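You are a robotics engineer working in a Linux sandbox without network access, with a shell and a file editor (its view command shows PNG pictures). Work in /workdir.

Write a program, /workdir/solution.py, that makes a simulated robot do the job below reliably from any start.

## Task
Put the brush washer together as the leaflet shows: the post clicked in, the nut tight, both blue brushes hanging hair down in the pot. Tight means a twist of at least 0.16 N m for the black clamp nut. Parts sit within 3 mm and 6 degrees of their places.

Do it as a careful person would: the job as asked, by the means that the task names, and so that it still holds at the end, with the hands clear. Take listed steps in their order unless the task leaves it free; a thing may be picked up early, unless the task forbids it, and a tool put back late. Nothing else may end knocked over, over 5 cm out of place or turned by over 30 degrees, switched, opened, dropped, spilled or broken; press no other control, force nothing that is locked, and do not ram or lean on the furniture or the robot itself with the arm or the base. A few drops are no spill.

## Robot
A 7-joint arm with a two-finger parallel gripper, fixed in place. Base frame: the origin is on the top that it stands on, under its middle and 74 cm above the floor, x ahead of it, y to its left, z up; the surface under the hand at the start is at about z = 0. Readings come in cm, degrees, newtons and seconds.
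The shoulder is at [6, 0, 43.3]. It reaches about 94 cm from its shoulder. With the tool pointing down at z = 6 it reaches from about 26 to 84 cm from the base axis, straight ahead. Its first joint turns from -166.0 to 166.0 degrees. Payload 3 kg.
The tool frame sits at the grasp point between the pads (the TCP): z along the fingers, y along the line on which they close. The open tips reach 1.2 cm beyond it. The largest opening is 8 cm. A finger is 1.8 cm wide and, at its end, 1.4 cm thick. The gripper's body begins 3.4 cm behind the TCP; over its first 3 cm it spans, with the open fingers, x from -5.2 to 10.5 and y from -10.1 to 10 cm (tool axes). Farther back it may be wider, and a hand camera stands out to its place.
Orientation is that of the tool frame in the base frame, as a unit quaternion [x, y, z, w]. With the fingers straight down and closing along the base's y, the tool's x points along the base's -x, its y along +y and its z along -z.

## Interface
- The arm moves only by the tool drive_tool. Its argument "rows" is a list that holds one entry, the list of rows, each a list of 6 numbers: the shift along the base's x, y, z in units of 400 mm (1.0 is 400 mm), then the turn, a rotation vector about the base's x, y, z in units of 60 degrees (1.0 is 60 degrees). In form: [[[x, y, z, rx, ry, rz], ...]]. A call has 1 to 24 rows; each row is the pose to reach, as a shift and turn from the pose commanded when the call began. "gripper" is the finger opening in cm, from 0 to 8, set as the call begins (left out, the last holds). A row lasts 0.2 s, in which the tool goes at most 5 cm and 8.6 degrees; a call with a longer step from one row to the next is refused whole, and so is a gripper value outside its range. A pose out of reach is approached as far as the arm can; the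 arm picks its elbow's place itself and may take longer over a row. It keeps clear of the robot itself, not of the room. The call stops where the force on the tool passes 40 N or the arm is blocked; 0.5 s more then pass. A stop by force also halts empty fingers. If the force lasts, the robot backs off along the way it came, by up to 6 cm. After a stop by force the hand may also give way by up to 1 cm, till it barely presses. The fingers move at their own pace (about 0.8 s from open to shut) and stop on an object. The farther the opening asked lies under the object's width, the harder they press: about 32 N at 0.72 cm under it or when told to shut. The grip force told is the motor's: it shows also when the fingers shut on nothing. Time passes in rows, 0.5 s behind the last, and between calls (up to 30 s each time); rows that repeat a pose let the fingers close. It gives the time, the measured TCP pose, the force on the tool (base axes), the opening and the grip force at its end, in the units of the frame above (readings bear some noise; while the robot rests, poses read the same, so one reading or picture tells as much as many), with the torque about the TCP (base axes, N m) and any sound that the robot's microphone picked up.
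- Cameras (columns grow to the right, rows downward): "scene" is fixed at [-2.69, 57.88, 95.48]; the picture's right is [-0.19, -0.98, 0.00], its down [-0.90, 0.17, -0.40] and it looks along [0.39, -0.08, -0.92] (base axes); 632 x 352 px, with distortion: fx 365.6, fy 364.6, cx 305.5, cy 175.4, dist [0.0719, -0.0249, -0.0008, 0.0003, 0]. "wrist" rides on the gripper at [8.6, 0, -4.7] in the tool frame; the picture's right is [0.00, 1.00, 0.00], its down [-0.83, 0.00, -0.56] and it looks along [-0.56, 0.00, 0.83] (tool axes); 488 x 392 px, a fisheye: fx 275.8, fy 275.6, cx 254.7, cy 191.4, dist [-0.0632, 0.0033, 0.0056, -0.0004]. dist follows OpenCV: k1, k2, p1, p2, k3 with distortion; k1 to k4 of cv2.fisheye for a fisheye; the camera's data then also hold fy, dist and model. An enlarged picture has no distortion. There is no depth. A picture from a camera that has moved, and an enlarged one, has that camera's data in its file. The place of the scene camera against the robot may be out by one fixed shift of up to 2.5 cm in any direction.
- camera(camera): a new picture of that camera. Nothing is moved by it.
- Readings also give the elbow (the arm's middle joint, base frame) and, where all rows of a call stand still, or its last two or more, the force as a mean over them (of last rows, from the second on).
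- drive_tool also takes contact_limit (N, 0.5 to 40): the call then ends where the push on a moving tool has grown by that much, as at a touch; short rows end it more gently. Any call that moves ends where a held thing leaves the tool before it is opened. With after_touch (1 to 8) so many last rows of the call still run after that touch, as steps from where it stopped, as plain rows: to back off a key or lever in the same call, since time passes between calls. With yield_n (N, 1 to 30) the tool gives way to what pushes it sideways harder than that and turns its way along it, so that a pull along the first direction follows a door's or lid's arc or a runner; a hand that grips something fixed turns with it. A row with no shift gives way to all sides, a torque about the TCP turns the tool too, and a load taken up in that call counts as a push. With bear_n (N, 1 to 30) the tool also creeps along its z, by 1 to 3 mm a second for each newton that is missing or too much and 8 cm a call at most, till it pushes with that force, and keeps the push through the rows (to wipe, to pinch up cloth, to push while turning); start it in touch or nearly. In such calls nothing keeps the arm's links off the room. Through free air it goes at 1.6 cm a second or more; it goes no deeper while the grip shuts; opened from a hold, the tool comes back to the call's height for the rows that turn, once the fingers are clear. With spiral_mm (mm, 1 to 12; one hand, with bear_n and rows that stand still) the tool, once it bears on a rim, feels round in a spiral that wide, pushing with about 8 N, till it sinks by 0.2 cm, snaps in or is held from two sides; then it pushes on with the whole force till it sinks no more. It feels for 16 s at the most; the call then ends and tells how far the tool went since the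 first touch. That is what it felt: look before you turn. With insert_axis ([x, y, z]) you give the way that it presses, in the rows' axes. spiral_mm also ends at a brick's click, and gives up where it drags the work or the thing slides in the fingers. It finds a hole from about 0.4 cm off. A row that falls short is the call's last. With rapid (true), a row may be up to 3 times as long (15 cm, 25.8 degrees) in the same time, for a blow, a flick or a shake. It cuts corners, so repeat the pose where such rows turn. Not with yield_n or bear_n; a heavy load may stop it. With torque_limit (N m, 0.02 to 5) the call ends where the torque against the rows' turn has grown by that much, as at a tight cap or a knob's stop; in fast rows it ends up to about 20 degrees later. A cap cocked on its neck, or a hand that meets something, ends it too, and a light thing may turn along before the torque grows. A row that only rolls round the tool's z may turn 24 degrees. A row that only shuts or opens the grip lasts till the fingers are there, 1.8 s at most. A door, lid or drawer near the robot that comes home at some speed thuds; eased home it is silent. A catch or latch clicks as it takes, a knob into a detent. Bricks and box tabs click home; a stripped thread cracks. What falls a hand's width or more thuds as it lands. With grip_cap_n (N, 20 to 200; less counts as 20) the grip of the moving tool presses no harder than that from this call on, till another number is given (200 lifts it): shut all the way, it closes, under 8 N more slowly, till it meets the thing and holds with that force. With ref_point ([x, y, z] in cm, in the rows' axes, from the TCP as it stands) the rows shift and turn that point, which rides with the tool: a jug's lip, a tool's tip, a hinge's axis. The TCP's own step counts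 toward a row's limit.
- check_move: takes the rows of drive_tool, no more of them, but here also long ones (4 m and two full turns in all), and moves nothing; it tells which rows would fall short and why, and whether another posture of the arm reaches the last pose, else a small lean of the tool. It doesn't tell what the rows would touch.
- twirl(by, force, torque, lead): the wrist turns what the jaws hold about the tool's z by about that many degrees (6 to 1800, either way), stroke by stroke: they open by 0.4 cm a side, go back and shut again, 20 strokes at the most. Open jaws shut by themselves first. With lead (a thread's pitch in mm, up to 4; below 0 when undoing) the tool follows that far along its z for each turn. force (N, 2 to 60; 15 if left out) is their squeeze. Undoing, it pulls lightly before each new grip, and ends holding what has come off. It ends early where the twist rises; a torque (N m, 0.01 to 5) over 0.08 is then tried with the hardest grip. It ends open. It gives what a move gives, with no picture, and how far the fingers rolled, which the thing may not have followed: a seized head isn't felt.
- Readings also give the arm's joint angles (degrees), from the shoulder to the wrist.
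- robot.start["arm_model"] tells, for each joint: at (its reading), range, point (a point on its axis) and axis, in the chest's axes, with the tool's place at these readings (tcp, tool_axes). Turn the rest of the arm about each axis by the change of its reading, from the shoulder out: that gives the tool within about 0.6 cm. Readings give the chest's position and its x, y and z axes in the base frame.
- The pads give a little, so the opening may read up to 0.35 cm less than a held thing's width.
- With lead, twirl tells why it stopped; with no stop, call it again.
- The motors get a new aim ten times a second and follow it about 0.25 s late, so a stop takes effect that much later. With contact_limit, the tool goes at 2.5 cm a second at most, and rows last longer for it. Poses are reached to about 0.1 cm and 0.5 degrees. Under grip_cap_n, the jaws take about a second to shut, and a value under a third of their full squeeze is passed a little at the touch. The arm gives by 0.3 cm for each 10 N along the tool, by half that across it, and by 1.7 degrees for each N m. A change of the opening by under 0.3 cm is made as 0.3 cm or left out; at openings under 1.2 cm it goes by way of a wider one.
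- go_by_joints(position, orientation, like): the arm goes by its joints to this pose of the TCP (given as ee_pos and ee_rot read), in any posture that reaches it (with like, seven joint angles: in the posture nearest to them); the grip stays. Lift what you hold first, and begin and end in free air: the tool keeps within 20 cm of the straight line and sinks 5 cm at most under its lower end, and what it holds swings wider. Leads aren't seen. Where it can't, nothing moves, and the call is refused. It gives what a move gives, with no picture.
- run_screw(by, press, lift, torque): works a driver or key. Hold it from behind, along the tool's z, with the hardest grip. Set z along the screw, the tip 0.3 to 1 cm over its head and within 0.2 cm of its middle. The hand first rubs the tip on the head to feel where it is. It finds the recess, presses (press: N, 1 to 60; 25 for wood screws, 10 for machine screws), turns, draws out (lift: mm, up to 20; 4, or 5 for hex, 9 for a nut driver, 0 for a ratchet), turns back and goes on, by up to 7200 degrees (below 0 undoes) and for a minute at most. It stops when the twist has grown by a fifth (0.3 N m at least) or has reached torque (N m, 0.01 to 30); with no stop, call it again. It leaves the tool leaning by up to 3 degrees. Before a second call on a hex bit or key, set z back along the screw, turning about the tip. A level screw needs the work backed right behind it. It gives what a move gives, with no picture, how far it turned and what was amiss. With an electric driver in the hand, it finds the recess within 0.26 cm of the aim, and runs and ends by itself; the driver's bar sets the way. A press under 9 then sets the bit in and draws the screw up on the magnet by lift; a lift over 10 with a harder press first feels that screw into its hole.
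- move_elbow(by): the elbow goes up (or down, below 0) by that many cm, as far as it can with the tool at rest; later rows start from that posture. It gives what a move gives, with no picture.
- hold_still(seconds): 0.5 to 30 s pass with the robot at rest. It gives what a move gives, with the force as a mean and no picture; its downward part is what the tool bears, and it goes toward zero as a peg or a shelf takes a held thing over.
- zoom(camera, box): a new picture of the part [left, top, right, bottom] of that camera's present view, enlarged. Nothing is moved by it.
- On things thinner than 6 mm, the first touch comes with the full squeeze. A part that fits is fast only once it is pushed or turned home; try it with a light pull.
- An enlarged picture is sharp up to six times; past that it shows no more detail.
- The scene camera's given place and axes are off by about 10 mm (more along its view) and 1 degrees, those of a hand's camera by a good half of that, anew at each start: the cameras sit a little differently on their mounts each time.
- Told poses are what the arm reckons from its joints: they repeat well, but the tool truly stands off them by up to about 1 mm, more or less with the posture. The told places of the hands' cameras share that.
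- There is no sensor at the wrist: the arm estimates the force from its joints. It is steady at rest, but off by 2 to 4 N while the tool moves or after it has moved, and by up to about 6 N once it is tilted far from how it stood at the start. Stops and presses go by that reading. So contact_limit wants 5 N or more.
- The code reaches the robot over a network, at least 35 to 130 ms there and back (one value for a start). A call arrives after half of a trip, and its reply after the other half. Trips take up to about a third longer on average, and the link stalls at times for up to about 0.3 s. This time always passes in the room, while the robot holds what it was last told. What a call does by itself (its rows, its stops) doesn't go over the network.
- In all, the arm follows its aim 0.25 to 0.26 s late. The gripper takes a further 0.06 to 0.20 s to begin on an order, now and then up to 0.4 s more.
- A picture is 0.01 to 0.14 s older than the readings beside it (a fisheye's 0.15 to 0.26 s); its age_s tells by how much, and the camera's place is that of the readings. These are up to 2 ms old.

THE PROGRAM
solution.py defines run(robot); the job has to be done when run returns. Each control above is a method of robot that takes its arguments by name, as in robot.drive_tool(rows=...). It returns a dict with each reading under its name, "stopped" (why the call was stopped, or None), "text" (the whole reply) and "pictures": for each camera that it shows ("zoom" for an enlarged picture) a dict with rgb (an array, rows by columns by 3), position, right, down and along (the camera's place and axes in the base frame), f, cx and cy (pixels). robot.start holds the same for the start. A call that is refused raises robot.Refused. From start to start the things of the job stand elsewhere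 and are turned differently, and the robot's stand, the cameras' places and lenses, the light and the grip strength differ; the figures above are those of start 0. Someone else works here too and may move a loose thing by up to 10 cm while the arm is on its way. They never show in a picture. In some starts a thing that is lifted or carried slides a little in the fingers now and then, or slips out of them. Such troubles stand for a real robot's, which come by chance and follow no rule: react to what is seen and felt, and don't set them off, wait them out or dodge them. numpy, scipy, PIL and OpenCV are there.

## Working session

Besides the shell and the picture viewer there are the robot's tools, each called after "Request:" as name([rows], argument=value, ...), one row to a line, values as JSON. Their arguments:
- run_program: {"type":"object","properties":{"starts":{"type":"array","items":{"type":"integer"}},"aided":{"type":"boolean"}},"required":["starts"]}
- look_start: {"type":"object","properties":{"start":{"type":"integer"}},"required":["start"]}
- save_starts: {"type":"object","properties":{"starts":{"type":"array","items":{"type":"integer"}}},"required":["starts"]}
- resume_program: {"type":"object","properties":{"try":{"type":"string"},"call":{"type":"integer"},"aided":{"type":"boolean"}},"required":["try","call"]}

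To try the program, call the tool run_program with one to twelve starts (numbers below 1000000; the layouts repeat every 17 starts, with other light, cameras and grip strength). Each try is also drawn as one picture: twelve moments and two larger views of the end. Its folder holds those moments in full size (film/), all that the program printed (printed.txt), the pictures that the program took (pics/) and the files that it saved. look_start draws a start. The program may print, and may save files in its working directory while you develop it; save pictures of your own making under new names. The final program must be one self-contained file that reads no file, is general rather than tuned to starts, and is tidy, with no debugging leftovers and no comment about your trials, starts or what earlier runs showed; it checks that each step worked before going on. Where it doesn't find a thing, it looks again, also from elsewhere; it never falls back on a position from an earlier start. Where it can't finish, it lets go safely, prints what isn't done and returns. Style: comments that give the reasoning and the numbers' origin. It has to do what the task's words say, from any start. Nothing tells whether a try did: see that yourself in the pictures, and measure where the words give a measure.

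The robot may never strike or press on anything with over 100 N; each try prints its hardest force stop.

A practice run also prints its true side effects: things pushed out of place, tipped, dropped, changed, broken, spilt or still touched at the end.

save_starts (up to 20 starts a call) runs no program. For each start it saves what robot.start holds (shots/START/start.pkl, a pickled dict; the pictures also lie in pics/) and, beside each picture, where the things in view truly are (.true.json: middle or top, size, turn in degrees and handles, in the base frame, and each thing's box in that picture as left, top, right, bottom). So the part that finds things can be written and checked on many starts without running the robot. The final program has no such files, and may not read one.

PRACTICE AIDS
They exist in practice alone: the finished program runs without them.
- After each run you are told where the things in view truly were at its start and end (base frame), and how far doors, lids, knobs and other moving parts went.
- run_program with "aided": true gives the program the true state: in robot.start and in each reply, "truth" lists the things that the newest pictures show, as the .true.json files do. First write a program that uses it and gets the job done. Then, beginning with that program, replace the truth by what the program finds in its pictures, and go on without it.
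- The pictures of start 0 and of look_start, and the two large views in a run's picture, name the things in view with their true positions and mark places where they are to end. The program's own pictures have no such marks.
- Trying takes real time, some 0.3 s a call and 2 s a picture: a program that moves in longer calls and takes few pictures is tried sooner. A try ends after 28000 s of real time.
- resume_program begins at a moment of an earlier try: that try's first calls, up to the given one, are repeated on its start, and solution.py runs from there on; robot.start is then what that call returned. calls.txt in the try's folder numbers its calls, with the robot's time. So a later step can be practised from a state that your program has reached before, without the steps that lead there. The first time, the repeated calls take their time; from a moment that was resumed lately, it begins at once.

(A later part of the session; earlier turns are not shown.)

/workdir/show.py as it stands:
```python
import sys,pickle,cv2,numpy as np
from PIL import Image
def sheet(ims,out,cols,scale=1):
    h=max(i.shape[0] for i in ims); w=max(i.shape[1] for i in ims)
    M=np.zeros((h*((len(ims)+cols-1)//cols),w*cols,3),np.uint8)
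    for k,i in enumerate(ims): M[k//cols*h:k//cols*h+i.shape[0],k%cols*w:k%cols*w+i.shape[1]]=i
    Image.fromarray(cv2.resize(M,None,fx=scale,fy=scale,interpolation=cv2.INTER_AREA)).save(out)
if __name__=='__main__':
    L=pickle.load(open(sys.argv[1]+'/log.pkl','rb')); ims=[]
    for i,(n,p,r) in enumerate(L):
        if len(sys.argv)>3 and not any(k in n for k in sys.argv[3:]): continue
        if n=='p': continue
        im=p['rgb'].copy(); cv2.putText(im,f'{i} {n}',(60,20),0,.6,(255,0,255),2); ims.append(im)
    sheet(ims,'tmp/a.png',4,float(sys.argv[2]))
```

Request:
run_program(starts=[600,601,602,603,604,605,606,607,608,609,610,611], aided=false)

```text
start 600: the program ran to its end; ended at 2295 s after 1785 calls; force stops 1, the hardest at 40 N; side effects: none; picture: runs/033_start600/film.png
truly, at the start (base frame, cm): brush washer foot middle [48.1, 22.4, 0.9], turned -139.0 degrees; steel rinsing pot middle [30.7, 17.1, 3.0], turned 61.0 degrees; rinsing sieve middle [49.5, -10.6, 3.5], turned 56.0 degrees; red brush hanger middle [64.0, 35.6, 0.5], turned -145.0 degrees; blue wash brush middle [35.7, 3.2, 1.6], turned -27.0 degrees; blue wash brush middle [39.9, 1.0, 1.6], turned -27.0 degrees; square washer post middle [39.6, 35.2, 7.3], turned -142.0 degrees; black clamp nut middle [61.5, 15.9, 0.7], turned 106.0 degrees; small peg block middle [39.6, 35.2, 1.0], turned -142.0 degrees; double brush rest middle [37.5, 1.6, 0.8], turned -118.0 degrees; leaflet middle [87.1, 32.8, 13.3], turned -136.0 degrees
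truly, at the end (base frame, cm): brush washer foot middle [48.2, 22.2, 0.9], turned -141.0 degrees; steel rinsing pot middle [46.3, 20.6, 4.0], turned 98.0 degrees; rinsing sieve middle [46.4, 20.6, 4.9], turned 94.0 degrees; red brush hanger middle [49.6, 22.8, 12.3], turned -137.0 degrees; blue wash brush middle [48.1, 18.7, 12.8], turned 138.0 degrees; blue wash brush middle [45.4, 21.5, 12.8], turned -159.0 degrees; square washer post middle [52.5, 25.6, 7.1], turned -141.0 degrees; black clamp nut middle [52.5, 25.6, 13.5], turned 139.0 degrees
Setback: the hanger did not go into its place.
Setback: the nut is not between the fingers.
Setback: the brush 1 does not sit as it should.
Setback: the brush 1 did not go into its place.
Setback: the brush 1 did not go into its place.
Setback: the brush 1 did not go into its place.
Setback: the brush 1 did not go into its place.
Setback: the brush 2 was not found.
Setback: the hand met something on its way to the brush 2.
Setback: the hand met something on its way to the brush 2.
Setback: the hand met something on its way to the brush 2.
Setback: the hand met something on its way to the brush 2.
The brush washer is put together.

start 601: the program ran to its end; ended at 936 s after 669 calls; force stops 0; side effects: none; picture: runs/033_start601/film.png
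truly, at the start (base frame, cm): brush washer foot middle [20.9, 46.1, 0.9], turned 45.0 degrees; steel rinsing pot middle [37.3, 42.1, 3.0], turned -48.0 degrees; rinsing sieve middle [44.9, 53.9, 3.5], turned 90.0 degrees; red brush hanger middle [2.1, 33.9, 0.5], turned 3.0 degrees; blue wash brush middle [35.3, 69.8, 1.6], turned 97.0 degrees; blue wash brush middle [34.7, 74.5, 1.6], turned 97.0 degrees; square washer post middle [28.8, 28.2, 7.3], turned 83.0 degrees; black clamp nut middle [8.2, 50.4, 0.7], turned 105.0 degrees; small peg block middle [28.8, 28.2, 1.0], turned 83.0 degrees; leaflet middle [-16.8, 51.4, 13.3], turned 34.0 degrees
truly, at the end (base frame, cm): brush washer foot middle [21.0, 46.1, 0.9], turned 45.0 degrees; steel rinsing pot middle [22.6, 47.9, 4.0], turned -32.0 degrees; rinsing sieve middle [22.8, 47.9, 4.9], turned 106.0 degrees; red brush hanger middle [20.0, 45.0, 12.3], turned 44.0 degrees; blue wash brush middle [21.3, 49.2, 12.8], turned -151.0 degrees; blue wash brush middle [24.1, 46.3, 12.8], turned 156.0 degrees; square washer post middle [17.1, 42.2, 7.1], turned 135.0 degrees; black clamp nut middle [17.1, 42.2, 13.5], turned 63.0 degrees
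Setback: the nut did not go into its place.
Setback: the nut has slid out of its grip.
The brush washer is put together.

start 602: the program ran to its end; ended at 1147 s after 715 calls; force stops 0; side effects: none; picture: runs/033_start602/film.png
truly, at the start (base frame, cm): brush washer foot middle [71.3, 16.4, 0.9], turned -82.0 degrees; steel rinsing pot middle [55.6, 53.5, 3.0], turned 89.0 degrees; rinsing sieve middle [56.6, 18.7, 3.5], turned 159.0 degrees; red brush hanger middle [31.0, 20.4, 0.5], turned 13.0 degrees; blue wash brush middle [72.5, 35.4, 1.6], turned 97.0 degrees; blue wash brush middle [71.9, 40.1, 1.6], turned 97.0 degrees; square washer post middle [43.7, 27.2, 7.3], turned -14.0 degrees; black clamp nut middle [50.8, 35.2, 0.7], turned 153.0 degrees; small peg block middle [43.7, 27.2, 1.0], turned -14.0 degrees
truly, at the end (base frame, cm): brush washer foot middle [71.3, 16.4, 0.9], turned -82.0 degrees; steel rinsing pot middle [71.7, 13.8, 4.0], turned 69.0 degrees; rinsing sieve middle [71.7, 13.9, 4.9], turned 133.0 degrees; red brush hanger middle [71.1, 17.8, 12.3], turned -83.0 degrees; blue wash brush middle [69.7, 13.7, 12.8], turned 108.0 degrees; blue wash brush middle [73.6, 14.1, 12.8], turned 75.0 degrees; square washer post middle [70.6, 21.8, 7.1], turned 8.0 degrees; black clamp nut middle [70.6, 21.8, 13.5], turned 123.0 degrees
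Setback: the pot has slid out of its grip.
Setback: the sieve slipped out of the fingers.
Setback: the sieve slipped out of the fingers.
Setback: the hanger is not between the fingers.
The brush washer is put together.

start 603: the program ran to its end; ended at 721 s after 444 calls; force stops 0; side effects: none; picture: runs/033_start603/film.png
truly, at the start (base frame, cm): brush washer foot middle [29.3, 51.1, 0.9], turned -166.0 degrees; steel rinsing pot middle [6.4, 46.6, 3.0], turned -93.0 degrees; rinsing sieve middle [55.6, 35.0, 3.5], turned 65.0 degrees; red brush hanger middle [35.4, 73.3, 0.5], turned -106.0 degrees; blue wash brush middle [29.4, 30.0, 1.6], turned 21.0 degrees; blue wash brush middle [33.9, 31.7, 1.6], turned 21.0 degrees; square washer post middle [17.6, 66.8, 7.3], turned -83.0 degrees; black clamp nut middle [13.8, 56.4, 0.7], turned -100.0 degrees; double brush rest middle [31.9, 30.3, 0.8], turned -69.0 degrees; leaflet middle [52.6, 63.1, 13.3], turned -88.0 degrees
truly, at the end (base frame, cm): brush washer foot middle [29.3, 51.1, 0.9], turned -166.0 degrees; steel rinsing pot middle [26.9, 50.6, 4.0], turned -110.0 degrees; rinsing sieve middle [26.9, 50.5, 4.9], turned 109.0 degrees; red brush hanger middle [30.7, 51.5, 12.3], turned -166.0 degrees; blue wash brush middle [27.4, 48.7, 12.8], turned 97.0 degrees; blue wash brush middle [26.5, 52.5, 12.8], turned 14.0 degrees; square washer post middle [34.6, 52.5, 7.1], turned -76.0 degrees; black clamp nut middle [34.6, 52.5, 13.5], turned -126.0 degrees
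The brush washer is put together.

start 604: the program ran to its end; ended at 873 s after 550 calls; force stops 0; side effects: none; picture: runs/033_start604/film.png
truly, at the start (base frame, cm): brush washer foot middle [49.2, 23.9, 0.9], turned -7.0 degrees; steel rinsing pot middle [64.1, 4.7, 3.0], turned -165.0 degrees; rinsing sieve middle [81.9, 7.0, 3.5], turned -5.0 degrees; red brush hanger middle [18.8, 24.4, 0.5], turned -32.0 degrees; blue wash brush middle [66.5, 36.1, 1.6], turned 69.0 degrees; blue wash brush middle [68.2, 40.5, 1.6], turned 69.0 degrees; square washer post middle [32.9, 19.4, 7.3], turned -21.0 degrees; black clamp nut middle [34.5, 11.1, 0.7], turned -174.0 degrees; small peg block middle [32.9, 19.4, 1.0], turned -21.0 degrees
truly, at the end (base frame, cm): brush washer foot middle [49.2, 23.9, 0.9], turned -7.0 degrees; steel rinsing pot middle [51.8, 23.6, 4.0], turned -141.0 degrees; rinsing sieve middle [51.6, 23.7, 4.9], turned 19.0 degrees; red brush hanger middle [47.8, 24.1, 12.3], turned -7.0 degrees; blue wash brush middle [51.9, 25.5, 12.8], turned 137.0 degrees; blue wash brush middle [51.5, 21.7, 12.8], turned 83.0 degrees; square washer post middle [43.8, 24.6, 7.1], turned -7.0 degrees; black clamp nut middle [43.8, 24.6, 13.5], turned -142.0 degrees
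Setback: the post has moved.
Setback: the part has turned in the fingers.
The brush washer is put together.

start 605: the program ran to its end; ended at 684 s after 444 calls; force stops 0; side effects: none; picture: runs/033_start605/film.png
truly, at the start (base frame, cm): brush washer foot middle [20.4, 47.3, 0.9], turned 162.0 degrees; steel rinsing pot middle [7.1, 31.8, 3.0], turned -73.0 degrees; rinsing sieve middle [41.7, 32.3, 3.5], turned -136.0 degrees; red brush hanger middle [5.3, 76.0, 0.5], turned -63.0 degrees; blue wash brush middle [24.4, 27.8, 1.6], turned -24.0 degrees; blue wash brush middle [28.8, 25.9, 1.6], turned -24.0 degrees; square washer post middle [3.0, 62.4, 7.3], turned -117.0 degrees; black clamp nut middle [16.3, 61.1, 0.7], turned -178.0 degrees; small peg block middle [3.0, 62.4, 1.0], turned -117.0 degrees
truly, at the end (base frame, cm): brush washer foot middle [20.4, 47.3, 0.9], turned 162.0 degrees; steel rinsing pot middle [18.0, 48.1, 4.0], turned -91.0 degrees; rinsing sieve middle [18.0, 48.1, 4.9], turned -93.0 degrees; red brush hanger middle [21.8, 46.9, 12.3], turned 161.0 degrees; blue wash brush middle [18.7, 49.9, 12.8], turned -28.0 degrees; blue wash brush middle [17.4, 46.2, 12.8], turned -19.0 degrees; square washer post middle [25.6, 45.6, 7.1], turned -108.0 degrees; black clamp nut middle [25.6, 45.6, 13.5], turned 136.0 degrees
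The brush washer is put together.

start 606: the program ran to its end; ended at 741 s after 468 calls; force stops 0; side effects: none; picture: runs/033_start606/film.png
truly, at the start (base frame, cm): brush washer foot middle [52.1, 17.9, 0.9], turned 82.0 degrees; steel rinsing pot middle [29.7, 9.4, 3.0], turned 115.0 degrees; rinsing sieve middle [45.3, 2.1, 3.5], turned -107.0 degrees; red brush hanger middle [77.0, 28.0, 0.5], turned -151.0 degrees; blue wash brush middle [48.9, -9.2, 1.6], turned -21.0 degrees; blue wash brush middle [53.4, -10.9, 1.6], turned -21.0 degrees; square washer post middle [59.0, 34.1, 7.3], turned -162.0 degrees; black clamp nut middle [72.8, 39.0, 0.7], turned 46.0 degrees; double brush rest middle [50.9, -10.6, 0.8], turned -111.0 degrees
truly, at the end (base frame, cm): brush washer foot middle [52.1, 17.9, 0.9], turned 82.0 degrees; steel rinsing pot middle [52.5, 20.4, 4.0], turned -133.0 degrees; rinsing sieve middle [52.5, 20.5, 4.9], turned -85.0 degrees; red brush hanger middle [51.9, 16.4, 12.3], turned 81.0 degrees; blue wash brush middle [54.5, 20.0, 12.8], turned -99.0 degrees; blue wash brush middle [50.5, 20.6, 12.8], turned -99.0 degrees; square washer post middle [51.3, 12.4, 7.1], turned 172.0 degrees; black clamp nut middle [51.3, 12.4, 13.5], turned 27.0 degrees
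The brush washer is put together.

start 607: the simulator could not run this start; take another

start 608: the program ran to its end; ended at 691 s after 448 calls; force stops 0; side effects: none; picture: runs/033_start608/film.png
truly, at the start (base frame, cm): brush washer foot middle [13.7, 49.8, 0.9], turned 94.0 degrees; steel rinsing pot middle [15.8, 31.7, 3.0], turned -89.0 degrees; rinsing sieve middle [-0.6, 39.9, 3.5], turned 155.0 degrees; red brush hanger middle [1.5, 74.7, 0.5], turned -85.0 degrees; blue wash brush middle [34.6, 36.3, 1.6], turned 36.0 degrees; blue wash brush middle [38.5, 39.1, 1.6], turned 36.0 degrees; square washer post middle [6.4, 64.3, 7.3], turned -84.0 degrees; black clamp nut middle [25.3, 67.2, 0.7], turned -55.0 degrees; double brush rest middle [36.9, 37.2, 0.8], turned -54.0 degrees; small peg block middle [6.4, 64.3, 1.0], turned -84.0 degrees
truly, at the end (base frame, cm): brush washer foot middle [13.7, 49.8, 0.9], turned 94.0 degrees; steel rinsing pot middle [13.5, 52.3, 4.0], turned -88.0 degrees; rinsing sieve middle [13.5, 52.3, 4.9], turned 128.0 degrees; red brush hanger middle [13.9, 48.3, 12.3], turned 93.0 degrees; blue wash brush middle [15.7, 52.4, 12.8], turned 169.0 degrees; blue wash brush middle [11.7, 52.2, 12.8], turned 4.0 degrees; square washer post middle [14.1, 44.3, 7.1], turned -86.0 degrees; black clamp nut middle [14.1, 44.3, 13.5], turned -71.0 degrees
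The brush washer is put together.

start 609: the program ran to its end; ended at 711 s after 452 calls; force stops 0; side effects: none; picture: runs/033_start609/film.png
truly, at the start (base frame, cm): brush washer foot middle [46.8, -25.2, 0.9], turned -159.0 degrees; steel rinsing pot middle [28.2, -10.7, 3.0], turned -41.0 degrees; rinsing sieve middle [24.8, -24.6, 3.5], turned 159.0 degrees; red brush hanger middle [74.6, -21.8, 0.5], turned -155.0 degrees; blue wash brush middle [20.4, -34.6, 1.6], turned -75.0 degrees; blue wash brush middle [21.7, -39.2, 1.6], turned -75.0 degrees; square washer post middle [50.0, -9.2, 7.3], turned 161.0 degrees; black clamp nut middle [61.1, -35.7, 0.7], turned -71.0 degrees; double brush rest middle [20.5, -37.0, 0.8], turned -165.0 degrees
truly, at the end (base frame, cm): brush washer foot middle [46.8, -25.2, 0.9], turned -159.0 degrees; steel rinsing pot middle [44.6, -26.1, 4.0], turned 71.0 degrees; rinsing sieve middle [44.5, -26.2, 4.9], turned 180.0 degrees; red brush hanger middle [48.2, -24.7, 12.3], turned -160.0 degrees; blue wash brush middle [45.3, -27.9, 12.8], turned 20.0 degrees; blue wash brush middle [43.8, -24.2, 12.8], turned 20.0 degrees; square washer post middle [52.0, -23.3, 7.1], turned 111.0 degrees; black clamp nut middle [52.0, -23.3, 13.5], turned -57.0 degrees
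The brush washer is put together.

start 610: the simulator could not run this start; take another

start 611: the program ran to its end; ended at 778 s after 496 calls; force stops 1, the hardest at 40 N; side effects: none; picture: runs/033_start611/film.png
truly, at the start (base frame, cm): brush washer foot middle [55.5, 22.2, 0.9], turned 97.0 degrees; steel rinsing pot middle [54.1, 41.5, 3.0], turned 26.0 degrees; rinsing sieve middle [87.6, 23.1, 3.5], turned 155.0 degrees; red brush hanger middle [30.4, 37.8, 0.5], turned -37.0 degrees; blue wash brush middle [70.9, 35.1, 1.6], turned 90.0 degrees; blue wash brush middle [70.9, 39.9, 1.6], turned 90.0 degrees; square washer post middle [39.3, 19.9, 7.3], turned -35.0 degrees; black clamp nut middle [30.1, 13.9, 0.7], turned -50.0 degrees; small peg block middle [39.3, 19.9, 1.0], turned -35.0 degrees
truly, at the end (base frame, cm): brush washer foot middle [55.5, 22.2, 0.9], turned 97.0 degrees; steel rinsing pot middle [55.3, 24.6, 4.0], turned 3.0 degrees; rinsing sieve middle [55.3, 24.6, 4.9], turned -48.0 degrees; red brush hanger middle [55.8, 20.7, 12.3], turned 95.0 degrees; blue wash brush middle [53.5, 24.5, 12.8], turned -11.0 degrees; blue wash brush middle [57.4, 24.7, 12.8], turned -79.0 degrees; square washer post middle [56.1, 16.7, 7.1], turned 6.0 degrees; black clamp nut middle [56.1, 16.7, 13.5], turned 176.0 degrees
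The brush washer is put together.
```

```bash
cd /workdir && cmp solution.py tmp/solution_clean_v7.py && ls runs/033_start600 && ls runs | tail -15 && cat runs/033_start600/printed.txt | tail -20 && cat score.py && cat ev.py
```

```text
calls.txt
film
film.png
pics
printed.txt
solution.py
032_start507
032_start508
032_start509
032_start510
032_start511
033_start600
033_start601
033_start602
033_start603
033_start604
033_start605
033_start606
033_start608
033_start609
033_start611
Setback: the hanger did not go into its place.
Setback: the nut is not between the fingers.
Setback: the brush 1 does not sit as it should.
Setback: the brush 1 did not go into its place.
Setback: the brush 1 did not go into its place.
Setback: the brush 1 did not go into its place.
Setback: the brush 1 did not go into its place.
Setback: the brush 2 was not found.
Setback: the hand met something on its way to the brush 2.
Setback: the hand met something on its way to the brush 2.
Setback: the hand met something on its way to the brush 2.
Setback: the hand met something on its way to the brush 2.
The brush washer is put together.
# score.py 'RUNglob': true end state from the logs of aided runs
import sys; sys.path.insert(0,'.')
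from ev import *
for r in sorted(glob.glob('runs/'+sys.argv[1])):
    try: d=pickle.load(open(r+'/log.pkl','rb'))
    except Exception as e: print(r,'no log'); continue
    last={}
    for n,t in d['truth']:
        b=[x for x in things(t) if 'wash brush' in x['name']]
        for x in things(t):
            if 'wash brush' not in x['name']: last[x['name']]=x
        if len(b)==2: last['b']=b
    g=lambda k:[x for n,x in last.items() if NAME[k] in n][0]
    S=[e[1] for e in d['log'] if e[0]=='say']; clock=[e[4]['clock'] for e in d['log'] if e[0]=='call' and 'clock' in e[4]][-1]
    o=''; bad=False
    if last:
      ft=g('foot'); yaw=ft['yaw']+180*(np.cos(np.radians(ft['yaw']-heading(d['world']['foot'])))<0); F=shift(*ft['centre'][:2],0)@turn(z=yaw)
      for k in('pot','sieve','post','hanger','nut'):
        x=g(k); e=np.linalg.norm(carry(inverse(F@SEAT[k]),x['centre'])-MID[k]); o+=f" {k[:3]} {e:.2f}"+('/%d'%x['tilt'] if x['tilt'] else ''); bad|=e>.3 or x['tilt']>5
      o+=' y%d'%((g('hanger')['yaw']-yaw+90)%180-90)
      for x in last.get('b',[]):
        e=min(np.linalg.norm(carry(inverse(F@SEAT['hanger']),x['centre'])-(a,b,1)) for a,b in HOLES); o+=f' b {e:.2f}'+('/%d'%x['tilt'] if x['tilt'] else ''); bad|=e>.55 or x['tilt']>5
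    print(r[5:].replace('start',''),'BAD' if bad else 'ok ',o,'%ds'%clock,S[-1],'|',' ; '.join(s[8:60] for s in S if s.startswith('setback')),'|',' '.join(s.split()[1] for s in S if s.startswith('slip')))
# ev.py RUN [keys]: says with the true error of the held part (tool frame) and of the foot
import sys; sys.path.insert(0,'.')
from dev_v import *
NAME={'pot':'rinsing pot','sieve':'sieve','post':'post','hanger':'hanger','nut':'nut','brush':'wash brush','foot':'washer foot','block':'block'}
MID={'pot':(0,0,3),'sieve':(0,0,3.5),'post':(0,0,5.3),'hanger':(4.05,0,.5),'nut':(0,0,.65),'brush':(0,0,0),'foot':(0,0,.9),'block':(0,0,1)}
def things(t): return (t['things'] if isinstance(t,dict) else t) or []
def true_of(t,name,est):
    c=[x for x in things(t) if NAME[kind(name)] in x['name']]
    return min(c,key=lambda x:np.linalg.norm(np.array(x['centre'])-est)) if c else None
def tool(o):
    P=shift(*o['ee_pos']); P[:3,:3]=Rotation.from_quat(o['ee_rot']).as_matrix(); return P
def f(a): return '('+' '.join('%.2f'%x for x in a)+')'
def walk(d):
    T=dict(d['truth']); S={n:(w,h) for n,w,h in d['state']}; P=None; n=0; v=-1
    for e in d['log']:
        if e[0]=='view': v=e[1]
        if e[0]=='call':
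            n=e[1]
            if 'ee_pos' in e[4]: P=tool(e[4])
        yield e,n,v,P,T.get(n),S.get(n+1,S.get(n,({},{})))
if __name__=='__main__':
  for r in sorted(glob.glob('/workdir/runs/'+sys.argv[1])):
    d=pickle.load(open(r+'/log.pkl','rb')); print('#',r.split('/')[-1],'table %.2f'%d['table']); keys=sys.argv[2:]; lo,hi=0,1e9
    if keys and keys[0][0].isdigit(): lo,hi=map(int,keys.pop(0).split('-'))
    for e,n,v,P,t,(w,h) in walk(d):
        if e[0]=='say' and lo<=n<=hi and (not keys or any(e[1].startswith(k) for k in keys)):
            o=''
            for name,hold in h.items():
                est=carry(P@hold,MID[kind(name)]); x=true_of(t,name,est)
                if x: o+=' H'+f(P[:3,:3].T@(est-x['centre']))+' t%d'%x['tilt']
            if 'foot' in w and e[1][:4] in('foot','lowe'):
                x=true_of(t,'foot',0)
                if x: o+=' F'+f(np.r_[(w['foot'][:3,3]-x['centre'])[:2],(heading(w['foot'])-x['yaw']+90)%180-90])
            print(n,f'v{v}',re.sub(r'(?<=\d),','',e[1][:150]) if (re:=__import__('re')) else '',o)
```

View /workdir/runs/033_start600/film.png

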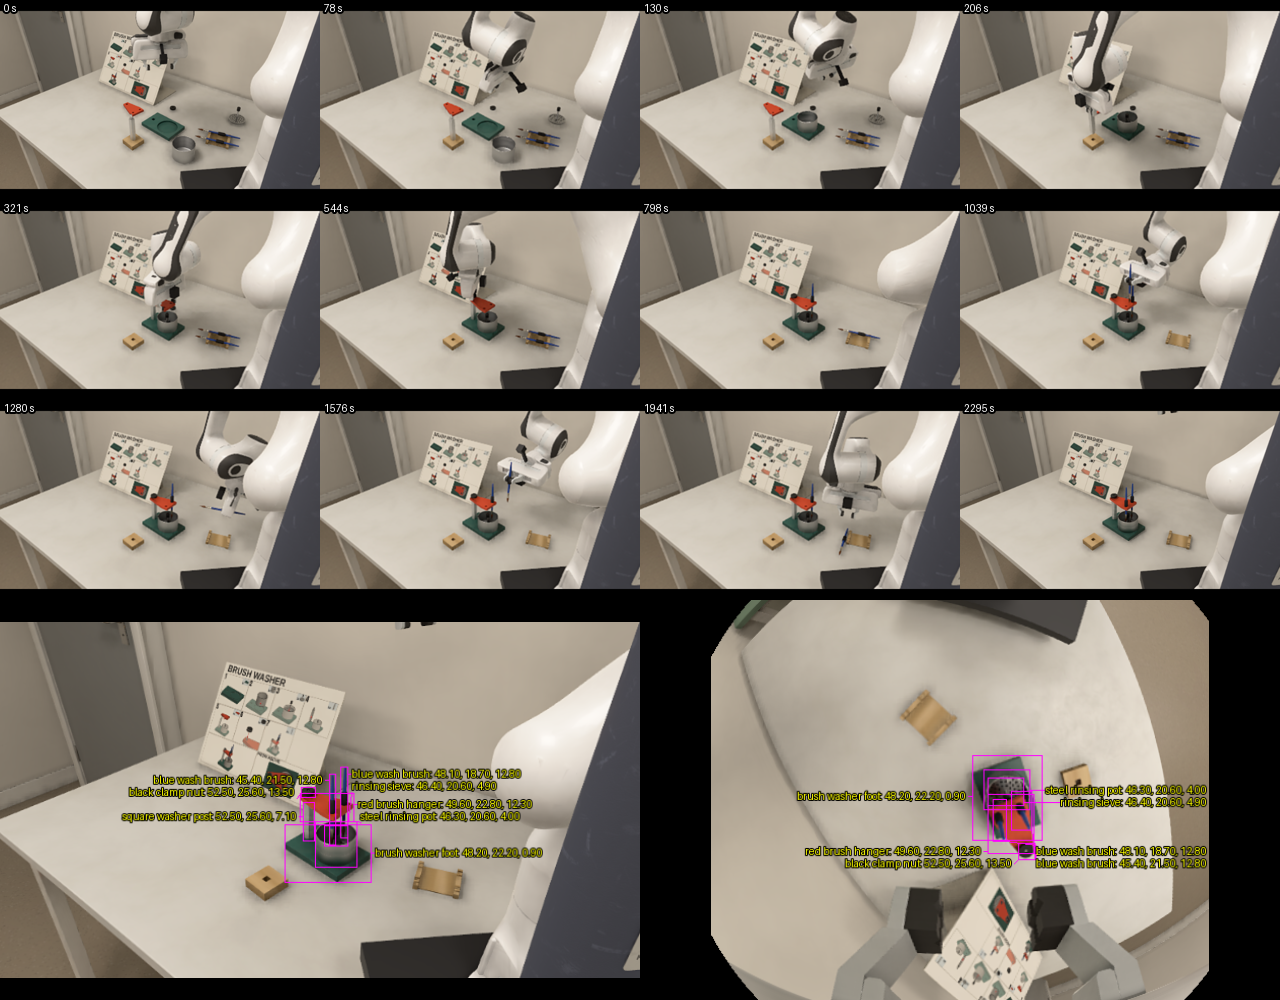

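```bash
cd /workdir && cat > endcheck.py <<'EOF'
# endcheck.py FILE: errors of the true end state, from lines "start foot(x y yaw) pot(x y z) sieve hanger(x y z yaw) b1 b2 post(x y z yaw) nut"
import sys, numpy as np
for line in open(sys.argv[1]):
    v=line.split()
    if not v: continue
    s=v[0]; v=np.array(v[1:],float)
    f,yaw=v[:2],np.radians(v[2]); R=np.array([[np.cos(yaw),np.sin(yaw)],[-np.sin(yaw),np.cos(yaw)]])
    loc=lambda p:np.r_[R@(p[:2]-f),p[2]]
    pot,sv,hg,hy,b1,b2,po,py,nut=v[3:6],v[6:9],v[9:12],v[12],v[13:16],v[16:19],v[19:22],v[22],v[23:26]
    e=lambda p,q:np.linalg.norm(loc(p)-q)
    dy=(hy-v[2]+180)%360-180
    H=np.radians(hy); RH=np.array([[np.cos(H),np.sin(H)],[-np.sin(H),np.cos(H)]])
    bf=[min(e(b,(2.51,y,12.8)) for y in(-2,2)) for b in(b1,b2)]
    bh=[min(np.linalg.norm(RH@(b[:2]-hg[:2])-(3.95,y)) for y in(-2,2)) for b in(b1,b2)]
    print(s,'pot %.2f sieve %.2f post %.2f/%d hanger %.2f/%d nut %.2f | brush vs foot %.2f %.2f  vs hanger %.2f %.2f'%(e(pot,(2.5,0,4)),e(sv,(2.5,0,4.9)),e(po,(-5.49,0,7.1)),(py-v[2]+45)%90-45,e(hg,(-1.44,0,12.3)),dy,e(nut,(-5.49,0,13.5)),*bf,*bh))
EOF
cat > tmp/e033.txt <<'EOF'
600 48.2 22.2 -141  46.3 20.6 4.0  46.4 20.6 4.9  49.6 22.8 12.3 -137  48.1 18.7 12.8  45.4 21.5 12.8  52.5 25.6 7.1 -141  52.5 25.6 13.5
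601 21.0 46.1 45  22.6 47.9 4.0  22.8 47.9 4.9  20.0 45.0 12.3 44  21.3 49.2 12.8  24.1 46.3 12.8  17.1 42.2 7.1 135  17.1 42.2 13.5
602 71.3 16.4 -82  71.7 13.8 4.0  71.7 13.9 4.9  71.1 17.8 12.3 -83  69.7 13.7 12.8  73.6 14.1 12.8  70.6 21.8 7.1 8  70.6 21.8 13.5
603 29.3 51.1 -166  26.9 50.6 4.0  26.9 50.5 4.9  30.7 51.5 12.3 -166  27.4 48.7 12.8  26.5 52.5 12.8  34.6 52.5 7.1 -76  34.6 52.5 13.5
604 49.2 23.9 -7  51.8 23.6 4.0  51.6 23.7 4.9  47.8 24.1 12.3 -7  51.9 25.5 12.8  51.5 21.7 12.8  43.8 24.6 7.1 -7  43.8 24.6 13.5
605 20.4 47.3 162  18.0 48.1 4.0  18.0 48.1 4.9  21.8 46.9 12.3 161  18.7 49.9 12.8  17.4 46.2 12.8  25.6 45.6 7.1 -108  25.6 45.6 13.5
606 52.1 17.9 82  52.5 20.4 4.0  52.5 20.5 4.9  51.9 16.4 12.3 81  54.5 20.0 12.8  50.5 20.6 12.8  51.3 12.4 7.1 172  51.3 12.4 13.5
608 13.7 49.8 94  13.5 52.3 4.0  13.5 52.3 4.9  13.9 48.3 12.3 93  15.7 52.4 12.8  11.7 52.2 12.8  14.1 44.3 7.1 -86  14.1 44.3 13.5
609 46.8 -25.2 -159  44.6 -26.1 4.0  44.5 -26.2 4.9  48.2 -24.7 12.3 -160  45.3 -27.9 12.8  43.8 -24.2 12.8  52.0 -23.3 7.1 111  52.0 -23.3 13.5
611 55.5 22.2 97  55.3 24.6 4.0  55.3 24.6 4.9  55.8 20.7 12.3 95  53.5 24.5 12.8  57.4 24.7 12.8  56.1 16.7 7.1 6  56.1 16.7 13.5
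EOF
python endcheck.py tmp/e033.txt; head -5 runs/033_start600/calls.txt | cut -c1-300; grep -n -i 'twirl\|stop' runs/033_start600/calls.txt | cut -c1-220 | head -60; ls runs/033_start600/pics | wc -l; ls runs/033_start600/pics | head; cat mk.sh; cat dev_log.py; cat dev_run_job.py
```

```text
600 pot 0.05 sieve 0.15 post 0.06/0 hanger 0.42/4 nut 0.06 | brush vs foot 0.70 0.79  vs hanger 0.06 0.09
601 pot 0.17 sieve 0.05 post 0.03/0 hanger 0.08/-1 nut 0.03 | brush vs foot 0.11 0.18  vs hanger 0.15 0.13
602 pot 0.13 sieve 0.06 post 0.07/0 hanger 0.03/-1 nut 0.07 | brush vs foot 0.07 0.10  vs hanger 0.12 0.04
603 pot 0.11 sieve 0.03 post 0.08/0 hanger 0.05/0 nut 0.08 | brush vs foot 0.16 0.14  vs hanger 0.11 0.12
604 pot 0.12 sieve 0.13 post 0.06/0 hanger 0.04/0 nut 0.06 | brush vs foot 0.09 0.11  vs hanger 0.12 0.07
605 pot 0.04 sieve 0.04 post 0.02/0 hanger 0.05/-1 nut 0.02 | brush vs foot 0.10 0.03  vs hanger 0.18 0.10
606 pot 0.06 sieve 0.13 post 0.07/0 hanger 0.07/-1 nut 0.07 | brush vs foot 0.13 0.07  vs hanger 0.01 0.04
608 pot 0.03 sieve 0.03 post 0.03/0 hanger 0.12/-1 nut 0.03 | brush vs foot 0.19 0.17  vs hanger 0.05 0.06
609 pot 0.13 sieve 0.11 post 0.10/0 hanger 0.06/-1 nut 0.10 | brush vs foot 0.14 0.07  vs hanger 0.13 0.03
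611 pot 0.13 sieve 0.13 post 0.09/-1 hanger 0.14/-2 nut 0.09 | brush vs foot 0.30 0.32  vs hanger 0.05 0.12
1 1.9 s drive_tool
2 3.4 s go_by_joints
3 4.5 s hold_still
4 4.6 s camera
5 6.6 s go_by_joints
351:351 543.8 s twirl
353:353 606.6 s twirl
355:355 643.6 s twirl
1372
000_scene.json
000_scene.png
000_wrist.json
000_wrist.png
004_wrist.json
004_wrist.png
008_wrist.json
008_wrist.png
013_wrist.json
013_wrist.png
cd /workdir; cat src/*.py dev_log.py ${1:-dev_run_job.py} > solution.py; python -m pyflakes solution.py 2>/dev/null | head; python -c "import ast;ast.parse(open('/workdir/solution.py').read())"
# ---------------------------------------------------------------- development log
import pickle, time, traceback, sys
DROP=[]; SEED=0
LOG = []; TRUTH = []; STATE = []
def ps(P): return np.r_[P[:3,3],np.degrees(rotation_vectors(P[:3,:3]))].round(2).tolist()
class Tap:
    def __init__(s, r): s.r=r; s.start=r.start; s.Refused=r.Refused; s.n=0; s.job=None
    def __getattr__(s, k):
        f=getattr(s.r,k)
        def g(**kw):
            if DROP and k=='go_by_joints' and s.job.arm.held and (name:=list(s.job.arm.held)[0]) in DROP:
              s.rnd=s.__dict__.get('rnd') or np.random.default_rng(int(s.start['ee_pos'][0]*100)%9973+SEED)
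              if s.rnd.random()<.6:
                DROP.remove(name); to=np.array(kw['position'])-s.job.arm.aim[:3,3]; to*=min(s.rnd.uniform(.1,.7),14/np.linalg.norm(to)); sp=s.rnd.normal(0,5,3)
                s.r.drive_tool(rows=[[[*(to*q/40),*(sp*q/60)] for q in (1/3,2/3,1)]]); s.n+=1
                s.r.drive_tool(rows=[[[0.]*6]*4],gripper=min(s.job.arm.width+1.5,8)); s.n+=1; say('DROP',name)
                return s.drive_tool(rows=[[[0.]*6]],gripper=0)
            o=f(**kw); s.n+=1
            if 'truth' in o: TRUTH.append((s.n,o['truth']))
            LOG.append(('call',s.n,k,{a:b for a,b in kw.items() if a!='rows'},{a:b for a,b in o.items() if a not in('pictures','truth')}))
            if s.job: STATE.append((s.n,dict(s.job.world),dict(s.job.arm.held)))
            return o
        return g
VIEWS=[]
_vi=View.__init__
def _v(self,picture,tool,mount,width):
    _vi(self,picture,tool,mount,width)
    if sys._getframe(1).f_code.co_name=="would_see": return
    self.id=len(VIEWS); VIEWS.append(({**picture,'rgb':cv2.imencode('.png',picture['rgb'])[1]},tool,width,None)); LOG.append(('view',self.id))
View.__init__=_v
_me=measure
def measure(views,parts,pose,spread,things,frame=None,reach=0.3,rivals=(),enough=0.8):
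    o=_me(views,parts,pose,spread,things,frame,reach,rivals,enough); LOG.append(('measure',[v.id for v in views],dict(parts),pose,np.array(spread),dict(things),frame,reach,o)); return o
_se=Scene.search
def _s(self,parts,resting,world,middle,reach,grain=0.5):
    o=_se(self,parts,resting,world,middle,reach,grain); LOG.append(('search',[v.id for v,_ in self.views],dict(parts),resting,dict(self.screens),middle,reach,grain,None,o)); return o
Scene.search=_s
def say(*a): LOG.append(('say',' '.join(str(x) for x in a)))
def dump(eye,world): pickle.dump(dict(log=LOG,views=VIEWS,truth=TRUTH,state=STATE,mount=eye.mount,told=eye.told,world=dict(world),table=world.table),open('log.pkl','wb'))
_run=run; _ji=Job.__init__
def _j(s,robot): _ji(s,robot); robot.job=s
Job.__init__=_j
def run(robot):
    robot=Tap(robot); t0=time.process_time()
    try: _run(robot)
    except Exception as e: say(traceback.format_exc()); print(repr(e))
    say('cpu',round(time.process_time()-t0)); dump(robot.job.eye,robot.job.world)
```

```bash
cd /workdir && sh mk.sh && grep -n 'say(' src/*.py | cut -c1-170; cat dev_v.py; cat vv.py; cat sub.py
```

```text
src/60_survey.py:76:        say("calibrate", round(share, 2))
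src/60_survey.py:167:        say("foot", round(share, 2), ps(inverse(world["foot"]) @ foot))
src/60_survey.py:241:        say("try", name, round(best[1], 2), ps(inverse(guess) @ best[0]))
src/60_survey.py:246:                say("try", name, round(best[1], 2), ps(inverse(guess) @ best[0]))
src/60_survey.py:252:        say("examine", name, round(best[1], 2), ps(inverse(guess) @ best[0]))
src/70_job.py:140:        say("plan", name, [round(float(c), 1) for c, _ in sorted(options)[:1]], [ps(inverse(pose) @ tools[i]) for _, i in sorted(options)[:1]])
src/70_job.py:153:        say("sight", name, round(share, 2), ps(inverse(expected) @ pose))
src/70_job.py:173:        say("bias", round(self.shown, 2), ps(self.bias))
src/70_job.py:192:        say("hold", name, round(self.shown, 2), round(share, 2), self.arm.width, ps(seen @ inverse(hold)))
src/70_job.py:197:            say("slip", name, ps(seen @ inverse(hold)))
src/70_job.py:219:        say("miss", name, round(np.hypot(x, y), 2), round(z, 2))
src/70_job.py:246:        say("near", name, round(share, 2), round(still, 2), ps(inverse(world[name]) @ pose))
src/70_job.py:257:        say("width", name, arm.width, arm.force)
src/70_job.py:320:        say("vantage", round(costs.min(), 1), (tools[costs.argmin()] - above)[:3, 3].round(), self.survey.washer_in_sight(tools[costs.argmin()]))
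src/70_job.py:343:                    say("wobble", arm.reply["stopped"], arm.force)
src/70_job.py:345:            say("lower", touched, round(arm.pose[2, 3] - goal(0)[2, 3], 2), ps(inverse(goal(0)) @ arm.pose), arm.force)
src/70_job.py:416:        say("press", arm.heard.strip(), arm.force, round(depth, 2))
src/70_job.py:435:            say("twirl", reply["fingers rolled"], reply["stopped"], round(arm.pose[2, 3] - seated, 2), ps(inverse(upright) @ arm.pose))
src/70_job.py:508:            say("==", step, attempts[step])
src/70_job.py:516:                say("setback", setback)
import pickle,glob,sys
for f in sorted(glob.glob('/workdir/src/*.py')): exec(compile(open(f).read(),f,'exec'))
from show import sheet
np.set_printoptions(precision=3,suppress=True,linewidth=200)
RM=Rotation.from_matrix(np.c_[[0,1,0],[-.8273,0,-.5617],[-.5617,0,.8273]]).as_matrix()
M0=shift(8.58,0,-4.75); M0[:3,:3]=RM
def views_of(L,mount):
    out=[]; last=None
    for n,p,r in L:
        if p['rgb'].shape[1]!=488: out.append(None); continue
        if 'dist' in p or last is None or np.abs(last[:3,3]-r['ee_pos']).max()>0.02:
            last=shift(*r['ee_pos']); last[:3,:3]=Rotation.from_matrix(np.c_[p['right'],p['down'],p['along']]).as_matrix()@RM.T
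        out.append(View(p,last,mount,r['width']))
    return out
def draw(v,poses,things={},k=1.5,hand=False,im=None,col=(255,0,255)):
    if im is None: im=cv2.resize(v.picture['rgb'],None,fx=k,fy=k,interpolation=cv2.INTER_CUBIC)
    P=[carry(pose,v.outline(n,pose,{**things,**poses})[0]) for n,pose in poses.items()]
    if hand: P+=[carry(v.tool,s.edges(UP,.15)[0]) for s in v.hand]
    if P:
      for u in v.pixels(np.concatenate(P)):
        if np.abs(u).max()<5000: cv2.circle(im,tuple(int(round(a)) for a in ((u+.5)*k-.5)*8),7,col,-1,cv2.LINE_AA,3)
    return im
def load(r): return pickle.load(open(glob.glob(f'/workdir/runs/{r}*')[0]+'/log.pkl','rb'))
def ps(P): return np.r_[P[:3,3],np.degrees(rotation_vectors(P[:3,:3]))].round(3)
class Lazy:
    def __init__(s,R): s.R=R; s.c={}
    def __len__(s): return len(s.R.views)
    def __getitem__(s,i):
        if i not in s.c:
            p,t,w,h=s.R.views[i]
            if p['rgb'].ndim<3: p={**p,'rgb':cv2.imdecode(p['rgb'],1)}
            s.c[i]=View(p,t,s.R.mount,w)
        return s.c[i]
class Run:
    def __init__(s,r):
        d=load(r); s.__dict__.update(d); s.V=Lazy(s)
        s.w=World(); s.w.update(s.world); s.w.table=s.table
# vv.py RUN view-ids... : draws the last measured outlines on those views
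import sys; sys.path.insert(0,'.')
from dev_v import *
R=Run(sys.argv[1]); ims=[]; k=float(sys.argv[2]); cols=int(sys.argv[3])
for a in sys.argv[4:]:
    i=int(a.rstrip('r')); v=R.V[i]; im=cv2.resize(v.picture['rgb'],None,fx=k*488/v.size[0],fy=k*488/v.size[0],interpolation=cv2.INTER_CUBIC)
    if not a.endswith('r'):
      for e in R.log:
        if e[0]=='measure' and i in e[1]:
            im=draw(v,{n:e[8][0]@at for n,at in e[2].items()},e[5],k*488/v.size[0],im=im,col=(255,0,255) if 'foot' not in e[2] else (255,255,0))
    cv2.putText(im,str(i),(5,20),0,.6,(255,0,255),2); ims.append(im[:int(k*488)])
sheet(ims,'tmp/a.png',cols)
def sub(f,a,b):
    s=open('/workdir/src/'+f).read(); assert s.count(a)==1,(f,a,s.count(a)); open('/workdir/src/'+f,'w').write(s.replace(a,b))
```

Request:
run_program(starts=[600,611], aided=true)

```text
start 600: the program ran to its end; ended at 715 s after 441 calls; force stops 0; side effects: none; picture: runs/034_start600/film.png
truly, at the start (base frame, cm): brush washer foot middle [48.1, 22.4, 0.9], turned -139.0 degrees; steel rinsing pot middle [30.7, 17.1, 3.0], turned 61.0 degrees; rinsing sieve middle [49.5, -10.6, 3.5], turned 56.0 degrees; red brush hanger middle [64.0, 35.6, 0.5], turned -145.0 degrees; blue wash brush middle [35.7, 3.2, 1.6], turned -27.0 degrees; blue wash brush middle [39.9, 1.0, 1.6], turned -27.0 degrees; square washer post middle [39.6, 35.2, 7.3], turned -142.0 degrees; black clamp nut middle [61.5, 15.9, 0.7], turned 106.0 degrees; small peg block middle [39.6, 35.2, 1.0], turned -142.0 degrees; double brush rest middle [37.5, 1.6, 0.8], turned -118.0 degrees; leaflet middle [87.1, 32.8, 13.3], turned -136.0 degrees
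truly, at the end (base frame, cm): brush washer foot middle [48.1, 22.5, 0.9], turned -139.0 degrees; steel rinsing pot middle [46.2, 20.9, 4.0], turned 101.0 degrees; rinsing sieve middle [46.3, 20.9, 4.9], turned 96.0 degrees; red brush hanger middle [49.2, 23.5, 12.3], turned -140.0 degrees; blue wash brush middle [44.9, 22.5, 12.8], turned -50.0 degrees; blue wash brush middle [47.5, 19.5, 12.8], turned 130.0 degrees; square washer post middle [52.2, 26.1, 7.1], turned -139.0 degrees; black clamp nut middle [52.2, 26.1, 13.5], turned 96.0 degrees
The brush washer is put together.

start 611: the program ran to its end; ended at 799 s after 420 calls; force stops 0; side effects: none; picture: runs/034_start611/film.png
truly, at the start (base frame, cm): brush washer foot middle [55.5, 22.2, 0.9], turned 97.0 degrees; steel rinsing pot middle [54.1, 41.5, 3.0], turned 26.0 degrees; rinsing sieve middle [87.6, 23.1, 3.5], turned 155.0 degrees; red brush hanger middle [30.4, 37.8, 0.5], turned -37.0 degrees; blue wash brush middle [70.9, 35.1, 1.6], turned 90.0 degrees; blue wash brush middle [70.9, 39.9, 1.6], turned 90.0 degrees; square washer post middle [39.3, 19.9, 7.3], turned -35.0 degrees; black clamp nut middle [30.1, 13.9, 0.7], turned -50.0 degrees; small peg block middle [39.3, 19.9, 1.0], turned -35.0 degrees
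truly, at the end (base frame, cm): brush washer foot middle [55.5, 22.2, 0.9], turned 97.0 degrees; steel rinsing pot middle [55.3, 24.7, 4.0], turned 2.0 degrees; rinsing sieve middle [109.8, 33.3, 2.2], turned 160.0 degrees; red brush hanger middle [30.4, 37.8, 0.5], turned -37.0 degrees; blue wash brush middle [70.9, 35.1, 1.6], turned 90.0 degrees; blue wash brush middle [70.9, 39.9, 1.6], turned 90.0 degrees; square washer post middle [39.3, 19.9, 7.3], turned -35.0 degrees; black clamp nut middle [30.1, 13.9, 0.7], turned -50.0 degrees
Setback: the sieve slipped out of the fingers.
Setback: the sieve was not found.
Setback: the sieve was not found.
Setback: the sieve was not found.
Setback: the sieve was not found.
Setback: the sieve was not found.
Setback: the sieve was not found.
Setback: the sieve was not found.
Setback: the sieve was not found.
Setback: the sieve was not found.
Not done: sieve, post, hanger, nut, brush 1, brush 2 not mounted.
```

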